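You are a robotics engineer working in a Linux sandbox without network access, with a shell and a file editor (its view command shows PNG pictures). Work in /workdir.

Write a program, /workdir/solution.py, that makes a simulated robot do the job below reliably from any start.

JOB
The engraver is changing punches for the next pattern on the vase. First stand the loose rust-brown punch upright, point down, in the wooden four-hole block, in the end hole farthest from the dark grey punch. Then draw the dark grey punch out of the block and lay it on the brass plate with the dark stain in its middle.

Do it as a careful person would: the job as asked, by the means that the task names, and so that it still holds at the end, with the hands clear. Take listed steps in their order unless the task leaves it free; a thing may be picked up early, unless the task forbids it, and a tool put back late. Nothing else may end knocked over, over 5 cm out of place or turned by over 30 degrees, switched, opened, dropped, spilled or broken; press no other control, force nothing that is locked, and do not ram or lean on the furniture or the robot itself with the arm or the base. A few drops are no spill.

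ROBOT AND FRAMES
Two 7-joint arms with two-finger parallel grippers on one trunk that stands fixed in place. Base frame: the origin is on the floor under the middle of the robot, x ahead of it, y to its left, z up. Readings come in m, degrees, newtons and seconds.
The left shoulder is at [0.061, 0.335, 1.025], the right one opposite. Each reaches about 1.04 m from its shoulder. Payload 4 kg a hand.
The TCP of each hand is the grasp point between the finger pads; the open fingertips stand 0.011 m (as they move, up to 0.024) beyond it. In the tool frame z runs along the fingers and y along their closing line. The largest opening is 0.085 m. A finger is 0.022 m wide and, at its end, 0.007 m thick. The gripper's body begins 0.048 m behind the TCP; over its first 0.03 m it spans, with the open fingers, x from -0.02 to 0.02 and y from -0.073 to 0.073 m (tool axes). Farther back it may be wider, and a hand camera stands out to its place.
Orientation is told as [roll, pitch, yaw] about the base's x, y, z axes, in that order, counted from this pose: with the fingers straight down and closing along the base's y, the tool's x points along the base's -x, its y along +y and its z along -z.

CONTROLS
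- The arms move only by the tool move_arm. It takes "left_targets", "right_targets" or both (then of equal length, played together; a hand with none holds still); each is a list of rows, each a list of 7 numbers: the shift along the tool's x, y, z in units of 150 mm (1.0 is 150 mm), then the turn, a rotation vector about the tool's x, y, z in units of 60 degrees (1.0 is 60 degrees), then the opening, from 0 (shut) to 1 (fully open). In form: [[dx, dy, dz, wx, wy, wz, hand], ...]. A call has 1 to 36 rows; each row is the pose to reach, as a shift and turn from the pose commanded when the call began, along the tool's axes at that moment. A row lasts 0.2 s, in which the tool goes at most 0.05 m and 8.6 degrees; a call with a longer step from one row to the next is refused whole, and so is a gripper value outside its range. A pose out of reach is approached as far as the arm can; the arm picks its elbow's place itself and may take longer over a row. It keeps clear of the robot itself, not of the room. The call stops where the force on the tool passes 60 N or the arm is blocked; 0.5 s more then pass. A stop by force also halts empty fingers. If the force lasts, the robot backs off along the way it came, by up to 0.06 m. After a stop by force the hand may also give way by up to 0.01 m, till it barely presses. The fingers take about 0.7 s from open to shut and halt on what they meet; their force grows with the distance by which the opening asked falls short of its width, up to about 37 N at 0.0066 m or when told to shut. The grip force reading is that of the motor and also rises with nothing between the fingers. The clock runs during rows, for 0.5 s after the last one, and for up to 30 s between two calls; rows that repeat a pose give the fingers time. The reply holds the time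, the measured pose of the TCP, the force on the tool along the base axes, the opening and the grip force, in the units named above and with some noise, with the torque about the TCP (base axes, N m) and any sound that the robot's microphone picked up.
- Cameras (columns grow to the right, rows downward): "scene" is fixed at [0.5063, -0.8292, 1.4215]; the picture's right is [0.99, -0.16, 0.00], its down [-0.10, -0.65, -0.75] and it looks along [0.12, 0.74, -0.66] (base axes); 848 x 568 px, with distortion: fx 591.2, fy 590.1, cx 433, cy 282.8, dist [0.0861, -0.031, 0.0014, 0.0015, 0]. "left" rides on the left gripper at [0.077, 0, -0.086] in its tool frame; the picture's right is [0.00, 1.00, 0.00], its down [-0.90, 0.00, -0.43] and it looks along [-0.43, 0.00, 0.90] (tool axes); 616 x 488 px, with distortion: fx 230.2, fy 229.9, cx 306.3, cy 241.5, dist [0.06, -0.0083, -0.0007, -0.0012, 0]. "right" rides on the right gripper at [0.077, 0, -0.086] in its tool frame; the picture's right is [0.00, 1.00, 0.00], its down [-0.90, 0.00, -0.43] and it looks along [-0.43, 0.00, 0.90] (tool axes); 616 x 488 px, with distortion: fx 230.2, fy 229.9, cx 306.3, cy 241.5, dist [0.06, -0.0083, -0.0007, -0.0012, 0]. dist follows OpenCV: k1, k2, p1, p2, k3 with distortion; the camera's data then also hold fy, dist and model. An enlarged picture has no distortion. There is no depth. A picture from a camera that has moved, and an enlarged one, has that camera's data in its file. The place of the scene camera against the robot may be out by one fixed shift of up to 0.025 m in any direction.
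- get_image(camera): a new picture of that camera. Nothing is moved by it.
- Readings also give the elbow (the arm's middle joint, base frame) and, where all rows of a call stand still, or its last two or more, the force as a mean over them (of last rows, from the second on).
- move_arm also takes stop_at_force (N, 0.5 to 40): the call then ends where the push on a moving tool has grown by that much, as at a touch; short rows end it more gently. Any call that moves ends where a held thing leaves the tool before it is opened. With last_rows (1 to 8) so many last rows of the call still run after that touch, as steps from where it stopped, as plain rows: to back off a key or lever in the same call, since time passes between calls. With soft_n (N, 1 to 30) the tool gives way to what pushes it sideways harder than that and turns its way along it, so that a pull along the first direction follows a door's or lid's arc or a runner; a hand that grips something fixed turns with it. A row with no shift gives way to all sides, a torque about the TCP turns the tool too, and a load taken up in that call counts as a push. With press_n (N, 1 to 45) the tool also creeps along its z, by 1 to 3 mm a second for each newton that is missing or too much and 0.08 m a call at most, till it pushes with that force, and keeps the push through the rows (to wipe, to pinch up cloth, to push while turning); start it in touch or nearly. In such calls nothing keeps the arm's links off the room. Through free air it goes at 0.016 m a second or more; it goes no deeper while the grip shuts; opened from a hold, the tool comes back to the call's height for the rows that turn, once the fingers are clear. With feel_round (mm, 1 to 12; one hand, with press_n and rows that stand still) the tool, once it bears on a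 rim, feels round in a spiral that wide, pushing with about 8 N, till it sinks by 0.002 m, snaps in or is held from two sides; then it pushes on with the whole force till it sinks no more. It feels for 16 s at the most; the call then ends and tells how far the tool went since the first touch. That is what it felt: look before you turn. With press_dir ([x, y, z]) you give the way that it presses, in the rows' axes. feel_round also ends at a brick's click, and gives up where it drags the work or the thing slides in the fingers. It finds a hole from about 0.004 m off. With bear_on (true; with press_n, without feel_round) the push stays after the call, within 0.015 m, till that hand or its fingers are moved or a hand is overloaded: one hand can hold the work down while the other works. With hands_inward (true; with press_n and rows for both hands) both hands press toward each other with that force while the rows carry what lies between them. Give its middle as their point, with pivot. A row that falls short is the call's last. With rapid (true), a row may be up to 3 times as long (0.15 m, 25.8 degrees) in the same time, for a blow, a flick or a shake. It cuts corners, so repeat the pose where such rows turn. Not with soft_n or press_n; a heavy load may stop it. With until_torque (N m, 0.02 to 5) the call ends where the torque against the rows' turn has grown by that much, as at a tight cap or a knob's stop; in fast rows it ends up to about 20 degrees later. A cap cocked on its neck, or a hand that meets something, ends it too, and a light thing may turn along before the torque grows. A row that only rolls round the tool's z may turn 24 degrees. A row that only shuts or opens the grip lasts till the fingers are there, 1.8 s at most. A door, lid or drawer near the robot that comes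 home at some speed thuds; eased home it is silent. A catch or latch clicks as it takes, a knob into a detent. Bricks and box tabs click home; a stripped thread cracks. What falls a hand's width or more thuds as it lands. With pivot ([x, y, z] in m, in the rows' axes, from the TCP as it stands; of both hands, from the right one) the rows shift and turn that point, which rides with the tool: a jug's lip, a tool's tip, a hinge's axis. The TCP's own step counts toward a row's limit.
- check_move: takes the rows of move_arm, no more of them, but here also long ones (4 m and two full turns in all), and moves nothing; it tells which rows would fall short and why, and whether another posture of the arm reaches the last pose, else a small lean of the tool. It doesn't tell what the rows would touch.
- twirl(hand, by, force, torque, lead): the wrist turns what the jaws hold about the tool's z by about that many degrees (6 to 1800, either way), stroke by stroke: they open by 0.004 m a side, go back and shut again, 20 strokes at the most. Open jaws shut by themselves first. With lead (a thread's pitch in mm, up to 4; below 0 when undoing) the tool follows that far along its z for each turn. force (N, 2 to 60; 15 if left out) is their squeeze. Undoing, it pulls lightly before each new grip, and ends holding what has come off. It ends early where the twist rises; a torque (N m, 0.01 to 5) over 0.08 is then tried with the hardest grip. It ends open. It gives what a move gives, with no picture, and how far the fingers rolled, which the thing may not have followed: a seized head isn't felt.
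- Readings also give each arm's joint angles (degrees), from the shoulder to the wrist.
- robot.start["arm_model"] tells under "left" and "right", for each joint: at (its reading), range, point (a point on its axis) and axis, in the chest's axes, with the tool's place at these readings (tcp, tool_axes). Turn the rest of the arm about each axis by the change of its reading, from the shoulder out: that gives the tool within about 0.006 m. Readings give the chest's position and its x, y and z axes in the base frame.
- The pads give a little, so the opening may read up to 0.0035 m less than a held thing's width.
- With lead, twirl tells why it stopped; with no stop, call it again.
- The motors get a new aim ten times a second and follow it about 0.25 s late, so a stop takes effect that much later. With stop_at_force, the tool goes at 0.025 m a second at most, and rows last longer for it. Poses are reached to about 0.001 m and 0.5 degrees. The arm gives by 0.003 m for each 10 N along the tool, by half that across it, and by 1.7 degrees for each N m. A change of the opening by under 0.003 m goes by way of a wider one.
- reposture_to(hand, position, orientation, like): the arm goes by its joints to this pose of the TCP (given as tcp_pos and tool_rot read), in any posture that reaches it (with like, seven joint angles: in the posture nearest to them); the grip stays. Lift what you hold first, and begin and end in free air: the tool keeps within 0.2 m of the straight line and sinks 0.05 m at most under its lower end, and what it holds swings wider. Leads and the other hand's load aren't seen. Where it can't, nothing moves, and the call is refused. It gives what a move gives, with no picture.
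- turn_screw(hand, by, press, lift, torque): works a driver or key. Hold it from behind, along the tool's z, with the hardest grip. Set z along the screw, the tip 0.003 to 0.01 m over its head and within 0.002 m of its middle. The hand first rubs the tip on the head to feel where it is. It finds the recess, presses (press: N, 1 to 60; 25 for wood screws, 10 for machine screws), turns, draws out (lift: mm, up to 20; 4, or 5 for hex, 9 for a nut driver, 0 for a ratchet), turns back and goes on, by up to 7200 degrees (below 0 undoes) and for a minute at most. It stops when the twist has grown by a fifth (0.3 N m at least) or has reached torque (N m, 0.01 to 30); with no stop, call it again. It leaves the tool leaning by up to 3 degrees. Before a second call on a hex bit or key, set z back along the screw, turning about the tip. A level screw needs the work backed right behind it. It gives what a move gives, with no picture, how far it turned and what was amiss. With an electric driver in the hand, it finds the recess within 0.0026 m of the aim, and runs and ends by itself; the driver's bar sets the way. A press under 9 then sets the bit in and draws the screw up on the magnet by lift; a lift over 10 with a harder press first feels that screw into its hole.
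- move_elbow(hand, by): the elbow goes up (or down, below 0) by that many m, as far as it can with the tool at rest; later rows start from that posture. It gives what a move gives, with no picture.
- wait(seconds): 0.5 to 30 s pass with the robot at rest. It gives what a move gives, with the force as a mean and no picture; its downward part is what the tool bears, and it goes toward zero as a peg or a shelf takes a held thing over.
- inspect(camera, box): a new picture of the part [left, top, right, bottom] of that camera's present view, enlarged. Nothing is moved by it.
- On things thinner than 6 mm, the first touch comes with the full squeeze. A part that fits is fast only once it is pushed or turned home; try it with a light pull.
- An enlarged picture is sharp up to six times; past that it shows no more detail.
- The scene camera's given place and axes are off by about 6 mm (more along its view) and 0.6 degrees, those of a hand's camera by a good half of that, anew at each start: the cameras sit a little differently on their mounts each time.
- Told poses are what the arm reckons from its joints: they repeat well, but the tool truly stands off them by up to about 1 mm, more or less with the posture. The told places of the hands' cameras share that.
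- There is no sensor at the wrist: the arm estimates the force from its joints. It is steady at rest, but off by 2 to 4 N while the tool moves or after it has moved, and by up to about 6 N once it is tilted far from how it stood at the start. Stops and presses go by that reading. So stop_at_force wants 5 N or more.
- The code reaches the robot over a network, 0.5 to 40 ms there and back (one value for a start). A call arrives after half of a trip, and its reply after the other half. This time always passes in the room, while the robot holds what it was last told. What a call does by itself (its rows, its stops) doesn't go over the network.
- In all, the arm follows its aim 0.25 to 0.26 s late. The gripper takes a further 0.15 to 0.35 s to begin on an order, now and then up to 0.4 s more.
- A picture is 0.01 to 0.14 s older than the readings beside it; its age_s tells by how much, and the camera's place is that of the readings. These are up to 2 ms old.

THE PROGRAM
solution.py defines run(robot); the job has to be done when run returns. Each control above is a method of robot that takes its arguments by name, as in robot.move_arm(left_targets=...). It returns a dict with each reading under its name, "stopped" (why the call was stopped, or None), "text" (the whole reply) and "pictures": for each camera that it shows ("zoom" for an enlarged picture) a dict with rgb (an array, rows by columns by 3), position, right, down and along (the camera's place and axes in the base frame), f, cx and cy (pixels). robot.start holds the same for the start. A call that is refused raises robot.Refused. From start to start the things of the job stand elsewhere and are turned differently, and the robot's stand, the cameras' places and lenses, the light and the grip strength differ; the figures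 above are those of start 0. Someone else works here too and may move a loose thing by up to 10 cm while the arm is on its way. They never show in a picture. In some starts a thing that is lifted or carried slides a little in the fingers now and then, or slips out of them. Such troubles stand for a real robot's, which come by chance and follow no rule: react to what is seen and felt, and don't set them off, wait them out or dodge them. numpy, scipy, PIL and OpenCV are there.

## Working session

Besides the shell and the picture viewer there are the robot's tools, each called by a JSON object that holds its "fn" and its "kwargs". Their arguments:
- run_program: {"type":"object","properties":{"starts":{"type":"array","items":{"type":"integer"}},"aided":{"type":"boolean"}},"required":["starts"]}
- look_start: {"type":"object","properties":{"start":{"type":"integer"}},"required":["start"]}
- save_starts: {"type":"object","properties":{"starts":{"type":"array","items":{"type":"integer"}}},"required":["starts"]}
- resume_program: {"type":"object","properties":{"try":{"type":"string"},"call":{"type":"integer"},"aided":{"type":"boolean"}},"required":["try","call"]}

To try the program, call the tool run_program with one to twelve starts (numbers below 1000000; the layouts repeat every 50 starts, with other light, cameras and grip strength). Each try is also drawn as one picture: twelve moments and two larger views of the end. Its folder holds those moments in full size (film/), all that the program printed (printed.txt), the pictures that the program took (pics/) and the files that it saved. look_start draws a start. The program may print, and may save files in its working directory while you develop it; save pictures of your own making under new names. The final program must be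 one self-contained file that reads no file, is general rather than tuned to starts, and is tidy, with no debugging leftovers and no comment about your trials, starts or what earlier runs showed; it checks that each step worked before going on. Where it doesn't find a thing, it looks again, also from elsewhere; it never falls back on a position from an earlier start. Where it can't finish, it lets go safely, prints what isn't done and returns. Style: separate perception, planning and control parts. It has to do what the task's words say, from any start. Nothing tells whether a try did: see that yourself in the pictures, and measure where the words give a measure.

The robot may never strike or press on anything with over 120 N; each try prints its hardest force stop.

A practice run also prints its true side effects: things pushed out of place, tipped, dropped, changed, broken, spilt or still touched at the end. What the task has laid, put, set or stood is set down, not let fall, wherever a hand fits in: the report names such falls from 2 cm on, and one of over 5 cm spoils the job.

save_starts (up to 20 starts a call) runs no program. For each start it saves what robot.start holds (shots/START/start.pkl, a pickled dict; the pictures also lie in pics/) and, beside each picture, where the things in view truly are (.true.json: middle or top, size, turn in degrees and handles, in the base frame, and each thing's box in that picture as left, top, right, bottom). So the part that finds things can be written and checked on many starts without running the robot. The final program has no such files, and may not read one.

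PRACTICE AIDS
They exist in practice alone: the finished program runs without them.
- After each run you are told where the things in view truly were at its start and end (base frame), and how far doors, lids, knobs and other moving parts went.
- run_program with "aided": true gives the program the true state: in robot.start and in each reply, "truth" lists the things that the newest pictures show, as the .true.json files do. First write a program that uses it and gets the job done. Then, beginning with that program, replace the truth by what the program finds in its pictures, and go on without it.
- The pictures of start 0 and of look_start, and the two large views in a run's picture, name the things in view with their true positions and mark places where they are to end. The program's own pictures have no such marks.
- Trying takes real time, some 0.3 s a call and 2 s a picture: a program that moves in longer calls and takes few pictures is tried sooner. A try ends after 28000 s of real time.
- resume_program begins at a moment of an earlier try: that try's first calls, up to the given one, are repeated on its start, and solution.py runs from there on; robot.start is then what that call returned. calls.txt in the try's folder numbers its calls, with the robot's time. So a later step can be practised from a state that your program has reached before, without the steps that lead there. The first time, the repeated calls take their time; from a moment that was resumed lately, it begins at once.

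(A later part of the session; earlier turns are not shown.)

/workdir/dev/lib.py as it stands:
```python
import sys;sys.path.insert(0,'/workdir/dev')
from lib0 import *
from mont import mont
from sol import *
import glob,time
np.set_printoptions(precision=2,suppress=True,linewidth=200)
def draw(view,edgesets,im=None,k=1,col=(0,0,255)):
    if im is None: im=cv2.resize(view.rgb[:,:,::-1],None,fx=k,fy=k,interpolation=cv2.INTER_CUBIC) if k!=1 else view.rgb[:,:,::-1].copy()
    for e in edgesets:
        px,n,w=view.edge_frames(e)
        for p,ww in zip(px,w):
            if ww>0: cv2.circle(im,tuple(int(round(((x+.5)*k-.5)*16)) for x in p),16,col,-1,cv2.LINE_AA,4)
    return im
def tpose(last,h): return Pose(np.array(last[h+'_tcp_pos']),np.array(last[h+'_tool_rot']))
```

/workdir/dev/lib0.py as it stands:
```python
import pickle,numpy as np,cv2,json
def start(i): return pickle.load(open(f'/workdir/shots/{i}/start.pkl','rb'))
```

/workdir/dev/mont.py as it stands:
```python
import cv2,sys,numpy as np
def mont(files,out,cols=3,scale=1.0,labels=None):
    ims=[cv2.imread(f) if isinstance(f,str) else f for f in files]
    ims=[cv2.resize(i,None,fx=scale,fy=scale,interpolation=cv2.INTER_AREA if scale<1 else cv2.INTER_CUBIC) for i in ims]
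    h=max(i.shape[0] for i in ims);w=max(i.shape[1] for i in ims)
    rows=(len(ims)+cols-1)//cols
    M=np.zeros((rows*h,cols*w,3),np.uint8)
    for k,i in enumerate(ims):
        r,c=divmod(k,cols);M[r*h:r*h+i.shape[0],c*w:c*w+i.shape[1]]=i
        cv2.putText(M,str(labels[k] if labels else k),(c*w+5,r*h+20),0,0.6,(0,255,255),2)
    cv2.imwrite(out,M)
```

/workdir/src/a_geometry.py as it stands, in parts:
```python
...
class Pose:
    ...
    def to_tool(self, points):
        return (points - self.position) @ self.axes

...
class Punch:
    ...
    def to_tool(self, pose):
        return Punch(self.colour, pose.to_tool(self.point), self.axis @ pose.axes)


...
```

```bash
cd /workdir && cut -c1-260 runs/003_start2/printed.txt; cut -c1-260 runs/003_start3/printed.txt | sed -n 5,22p; python3 - <<'P'
import sys;sys.path.insert(0,'dev')
from lib import *
for i in range(0,20,3):
    s=start(i)
    for h in('left','right'):
        p=s['pictures'][h]; P=tpose(s,h)
        print(i,h,P.to_tool(np.array(p['position']))*1000,np.array(p['along'])@P.axes*100,p['f'],p['cx'],p['cy'],p['rgb'].shape,type(p['position']),s[h+'_tcp_pos'],s[h+'_joint angles'])
P
```

```text
right t 1.7 err [ 0.  -0.6  0.1] [ 0.   0.3 -0.1] stop  F [-0.1, 0.1, -1.6] w 0.0853 q [-30.7, 39.0, -51.3, 75.6, 35.4, 65.5, 158.6] []
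left t 3.5 err [ 0.1 -0.3 -0.4] [0.1 0.4 0. ] stop  F [-2.0, -1.4, -0.7] w 0.0853 q [4.2, 44.0, -39.3, 60.2, 35.6, 72.5, 140.2] []
right t 5.8 err [ 1.2 -0.3 -1.2] [ 0.2 -0.3  0.1] stop  F [-0.5, -0.6, -0.2] w 0.0853 q [-51.2, 34.4, -60.0, 85.9, 30.0, 76.8, 168.8] []
every row is in reach
left t 9.4 err [ 0.9 -0.1  0. ] [-0.1  0.3 -0.1] stop  F [0.9, -0.5, 0.9] w 0.0853 q [-30.9, 64.7, -37.4, 56.3, -1.3, 72.3, 102.0] []
left t 10.7 err [-0.7  0.1 -0.9] [-0.2 -0.4 -0.1] stop  F [0.8, 0.2, 1.4] w 0.0301 q [-27.3, 69.4, -36.2, 62.6, -0.3, 60.1, 101.8] []
left t 12.9 err [0.6 1.1 9.6] [0.  0.1 0. ] stop stopped in row 8 (left hand): the force on the tool changed by as much F [2.1, 0.3, 1.6] w 0.0301 q [-27.3, 71.7, -36.1, 61.8, -0.1, 59.2, 102.8] []
left t 13.6 err [-0.4 -0.5 -0.5] [-0.1  0.1  0. ] stop  F [2.3, -0.3, 0.3] w 0.0301 q [-27.4, 71.5, -36.1, 61.9, -0.1, 59.2, 102.7] []
left t 14.9 err [-0.3 -0.6  0.3] [-0.1  0.1  0. ] stop  F [1.3, -0.8, -1.4] w 0.0096 q [-27.4, 71.4, -36.1, 61.9, -0.2, 59.3, 102.7] []
   MOVED 16.6 engraving punch [0.672, 0.258, 0.844] -89.0 89
left t 16.6 err [ 0.7 -0.1  0.4] [ 0.2 -0.2 -0.1] stop  F [0.8, 0.8, -3.3] w 0.0096 q [-27.3, 61.8, -37.8, 58.9, -1.9, 70.2, 97.6] []
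   MOVED 21.2 engraving punch [0.699, -0.06, 0.93] 170.0 0
left t 21.2 err [ 0.1  0.1 -0.2] [-0.2  0.3  0.3] stop  F [1.3, -0.2, -1.7] w 0.0096 q [41.6, 39.8, -2.0, 92.0, 93.9, 27.4, 65.9] []
   MOVED 22.4 engraving punch [0.7, -0.061, 0.85] 170.0 1
left t 22.4 err [ 1.  -0.3 -0.7] [ 0.5  0.  -0.6] stop  F [-0.7, -2.0, 0.6] w 0.0096 q [41.3, 48.0, -2.4, 94.5, 113.9, 30.4, 44.3] []
   MOVED 26.4 engraving punch [0.7, -0.061, 0.789] 170.0 0
left t 26.4 err [ 1.4 -0.5  3.8] [-0.2 -0.6  0. ] stop  F [-0.2, 0.1, 2.9] w 0.0096 q [39.7, 55.2, -5.1, 94.8, 124.8, 36.0, 33.1] []
   MOVED 27.5 engraving punch [0.696, -0.06, 0.789] 171.0 6
left t 27.5 err [-1.6  0.  -3.7] [0.  0.5 0.4] stop  F [1.2, -1.2, -0.7] w 0.0335 q [40.1, 55.3, -4.7, 94.2, 122.4, 35.0, 34.8] []
left t 28.8 err [ 0.3  0.6 -0.2] [-0.1  0.1  0. ] stop  F [1.5, -1.4, 0.2] w 0.0335 q [43.9, 43.6, -6.8, 108.3, 119.2, 39.6, 33.4] []
left t 32.3 err [-0.9  0.5 -0.1] [-0.4 -0.4 -0.2] stop  F [-0.8, -1.5, 0.6] w 0.0335 q [-31.9, 25.7, -43.1, 89.7, 18.0, 71.3, 146.3] []
right t 36.2 err [-1.   0.8 -1.1] [-0.1  0.   0.1] stop  F [3.0, 1.9, -2.1] w 0.0853 q [35.9, 41.0, -15.7, 102.1, 109.9, 39.5, 50.4] []
right t 38.1 err [-0.3 -0.9  1.5] [-0.1 -0.1  0. ] stop  F [1.6, 1.6, -0.4] w 0.0853 q [35.0, 50.1, -15.4, 100.8, 120.9, 42.4, 40.0] []
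right t 39.6 err [-0.3 -0.4 -0.9] [ 0.2  0.3 -0.3] stop  F [1.9, 2.5, -0.9] w 0.0341 q [33.7, 55.9, -14.1, 93.1, 122.1, 39.3, 41.8] []
right t 40.9 err [0.4 0.8 0.2] [-0.1 -0.1  0. ] stop  F [1.4, 3.0, -1.6] w 0.0096 q [33.9, 56.0, -14.0, 93.0, 122.4, 39.7, 41.6] []
   MOVED 43.4 dot punch [0.703, 0.06, 0.889] -80.0 5
right t 43.4 err [-0.  -0.4 -0.3] [-0.1 -0.1  0.5] stop  F [1.7, 2.2, -3.2] w 0.0096 q [34.2, 44.7, -12.8, 92.3, 106.2, 33.6, 58.5] []
   MOVED 46.8 dot punch [0.663, -0.139, 0.898] -152.0 50
right t 46.8 err [-0.8  0.  -0.7] [-0.   0.2  0. ] stop  F [-0.3, 0.1, -0.9] w 0.0096 q [11.4, 51.8, -26.4, 50.9, 30.7, 81.9, 84.5] []
   MOVED 50.0 dot punch [0.677, -0.33, 0.93] 135.0 95
right t 50.0 err [-1.1  0.5  0.6] [ 0.2 -0.1 -0.1] stop  F [0.1, 0.5, -1.4] w 0.0096 q [-40.2, 38.5, -36.9, 90.1, -11.6, 38.4, 66.4] []
   MOVED 51.5 dot punch [0.678, -0.33, 0.76] 135.0 95
right t 51.5 err [ 0.3  0.1 -0.2] [-0.3  0.2 -0.1] stop  F [0.0, -0.2, -0.9] w 0.0096 q [-39.9, 57.0, -36.3, 96.4, -8.1, 17.6, 74.4] []
   MOVED 54.0 dot punch [0.679, -0.33, 0.73] 135.0 91
right t 54.0 err [ 0.8 -0.1 12.1] [0.5 0.  0.3] stop stopped in row 9 (right hand): the force on the tool changed by as muc F [0.9, 1.8, -0.2] w 0.0096 q [-39.3, 60.1, -35.7, 96.6, -7.0, 14.3, 75.2] []
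touch [ 0.00077561 -0.00012439  0.00213101]
   MOVED 55.1 dot punch [0.679, -0.33, 0.728] 135.0 89
right t 55.1 err [-0.1 -0.1 -0.2] [-0.4  0.2 -0.2] stop  F [-0.5, 1.5, -1.5] w 0.0257 q [-39.7, 60.3, -36.0, 96.0, -7.1, 15.4, 75.2] []
right t 57.4 err [ 0.4  1.  -0.6] [-0.1 -0.3  0. ] stop  F [-0.2, 2.0, -1.5] w 0.0257 q [-53.2, 42.0, -42.6, 99.1, -8.8, 33.2, 74.1] []
left t 9.1 err [0.6 0.5 0.2] [-0.1  0.1  0. ] stop  F [1.4, -0.4, -0.6] w 0.0852 q [-23.4, 70.2, -29.4, 37.9, -6.9, 82.3, 103.0] []
left t 10.8 err [ 0.5 -0.1 -0.2] [ 0.2 -0.3  0.2] stop  F [0.8, 0.6, -2.0] w 0.0295 q [-20.4, 74.1, -29.0, 44.9, -6.5, 70.6, 103.4] []
left t 13.1 err [-0.   0.5  9.7] [0.  0.1 0. ] stop stopped in row 8 (left hand): the force on the tool changed by as much F [1.5, 0.1, -0.4] w 0.0295 q [-20.7, 75.9, -29.1, 45.0, -6.5, 69.1, 104.6] []
left t 13.8 err [ 0.2 -0.4 -0.5] [-0.1  0.1  0. ] stop  F [1.2, -0.7, -0.8] w 0.0295 q [-20.7, 75.8, -29.2, 45.1, -6.5, 69.1, 104.6] []
left t 15.1 err [ 0.1  0.4 -0.1] [-0.1  0.1 -0.5] stop  F [1.6, 0.2, -0.8] w 0.0092 q [-20.6, 76.1, -29.2, 44.4, -6.4, 69.8, 104.9] []
   MOVED 16.9 engraving punch [0.72, 0.257, 0.841] -90.0 86
left t 16.9 err [-0.9 -1.   0.1] [ 0.  -0.4  0.2] stop  F [-0.3, -1.5, -1.6] w 0.0092 q [-20.3, 66.4, -29.9, 43.1, -7.3, 78.4, 98.8] []
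   MOVED 21.5 engraving punch [0.751, -0.06, 0.931] 170.0 4
left t 21.5 err [-0.3 -0.5  1.6] [-0.3  0.1  0.3] stop  F [-0.2, -0.1, -3.1] w 0.0092 q [49.6, 44.1, 18.0, 84.3, 73.3, 14.0, 81.1] []
   MOVED 23.0 engraving punch [0.753, -0.059, 0.85] 170.0 4
left t 23.0 err [ 1.8  1.1 -0. ] [ 0.  -0.1  0. ] stop  F [0.6, 1.0, -2.2] w 0.0092 q [67.9, 62.1, 54.4, 87.6, 65.8, -10.8, 64.5] []
   MOVED 27.0 engraving punch [0.751, -0.06, 0.789] 170.0 4
left t 27.0 err [-0.5 -0.5  4.4] [ 0.1 -0.5  0. ] stop  F [0.8, -0.2, 2.5] w 0.0092 q [71.0, 73.2, 61.5, 88.1, 51.6, -17.3, 67.5] []
   MOVED 28.6 engraving punch [0.744, -0.062, 0.788] 174.0 13
left t 28.6 err [ 0.   0.3 -4.9] [ 0.   0.3 -0.4] stop  F [1.0, -1.3, -1.9] w 0.0343 q [70.4, 73.0, 60.7, 87.9, 52.5, -17.6, 67.6] []
left t 29.7 err [-0.5 -0.3  0.3] [0.  0.3 0. ] stop  F [1.1, 0.1, -2.7] w 0.0343 q [81.5, 63.5, 65.3, 103.0, 52.6, -18.5, 71.2] []
left t 33.2 err [-2.2 -1.5  0.2] [-0.5 -0.3 -0.1] stop  F [1.5, -0.8, -1.4] w 0.0343 q [-15.1, 20.8, -17.1, 90.5, 6.0, 69.1, 157.1] []
right t 37.3 err [-0.7  0.6  0.9] [ 0.3  0.  -0.2] stop  F [-1.7, 1.7, 0.3] w 0.0852 q [26.6, 45.7, -25.0, 94.3, 109.7, 40.9, 60.0] []
0 left [ 76.55  -0.7  -86.03] [-43.01  -0.03  90.29] 230.2 306.3 241.5 (488, 616, 3) <class 'numpy.ndarray'> [0.5299, 0.1218, 0.9708] [6.1, 34.7, -30.8, 77.6, 17.8, 72.5, 142.2]
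0 right [ 75.8   0.1 -86.1] [-43.06   0.11  90.25] 230.2 306.3 241.5 (488, 616, 3) <class 'numpy.ndarray'> [0.4577, -0.2932, 1.0225] [-43.9, 39.4, -86.5, 93.2, 39.5, 85.3, 134.6]
3 left [ 77.2  -0.2 -86.1] [-43.16  -0.03  90.21] 230.2 306.3 241.5 (488, 616, 3) <class 'numpy.ndarray'> [0.5196, 0.1582, 1.0241] [4.1, 28.5, -26.9, 76.1, 12.7, 78.3, 149.2]
3 right [ 76.4   -0.83 -86.2 ] [-43.15   0.08  90.21] 230.2 306.3 241.5 (488, 616, 3) <class 'numpy.ndarray'> [0.4902, -0.2345, 0.9795] [-19.7, 29.3, -49.1, 91.3, 23.2, 70.0, 146.1]
6 left [ 77.3   0.2 -85.7] [-43.08   0.13  90.24] 230.2 306.3 241.5 (488, 616, 3) <class 'numpy.ndarray'> [0.3177, 0.5647, 1.0512] [-36.4, 6.0, 6.9, 99.3, -0.7, 74.7, -136.5]
6 right [ 76.7  -0.7 -85.8] [-43.02   0.13  90.27] 230.2 306.3 241.5 (488, 616, 3) <class 'numpy.ndarray'> [0.4841, -0.2467, 1.0186] [-24.0, 27.2, -53.6, 88.1, 22.3, 76.0, 148.0]
9 left [ 76.45   0.7  -85.77] [-43.06   0.    90.25] 230.2 306.3 241.5 (488, 616, 3) <class 'numpy.ndarray'> [0.4021, 0.6581, 1.0077] [-40.3, 24.3, 5.6, 82.7, -2.4, 73.3, -133.9]
9 right [ 78.05   1.   -85.64] [-42.94   0.08  90.31] 230.2 306.3 241.5 (488, 616, 3) <class 'numpy.ndarray'> [0.4848, -0.2457, 1.0676] [-30.2, 32.3, -71.5, 80.8, 30.5, 88.1, 140.7]
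12 left [ 77.2   0.1 -86. ] [-43.08  -0.03  90.24] 230.2 306.3 241.5 (488, 616, 3) <class 'numpy.ndarray'> [0.5217, 0.1523, 0.9783] [-3.9, 34.7, -42.7, 80.7, 23.7, 73.7, 139.7]
12 right [ 77.6   -0.75 -86.1 ] [-43.1   -0.01  90.24] 230.2 306.3 241.5 (488, 616, 3) <class 'numpy.ndarray'> [0.4825, -0.2494, 1.0559] [-32.1, 33.9, -74.3, 83.1, 32.5, 87.1, 139.0]
15 left [ 76.8   -0.12 -86.2 ] [-42.82   0.05  90.37] 230.2 306.3 241.5 (488, 616, 3) <class 'numpy.ndarray'> [0.5803, 0.2641, 0.9616] [-17.4, 40.9, -46.6, 75.7, 29.3, 75.6, 150.8]
15 right [ 77.4   -0.13 -85.97] [-42.93   0.05  90.32] 230.2 306.3 241.5 (488, 616, 3) <class 'numpy.ndarray'> [0.4976, -0.2937, 1.0164] [-32.9, 31.0, -60.9, 87.2, 27.7, 77.9, 150.0]
18 left [ 77.1    0.27 -85.9 ] [-43.04   0.02  90.26] 230.2 306.3 241.5 (488, 616, 3) <class 'numpy.ndarray'> [0.518, 0.2523, 0.9728] [-19.4, 32.2, -46.6, 87.5, 24.2, 70.8, 149.2]
18 right [ 77.45  -0.4  -85.94] [-43.08   0.04  90.25] 230.2 306.3 241.5 (488, 616, 3) <class 'numpy.ndarray'> [0.495, -0.2255, 1.06] [-23.9, 31.3, -64.0, 79.3, 28.0, 86.1, 141.6]
```

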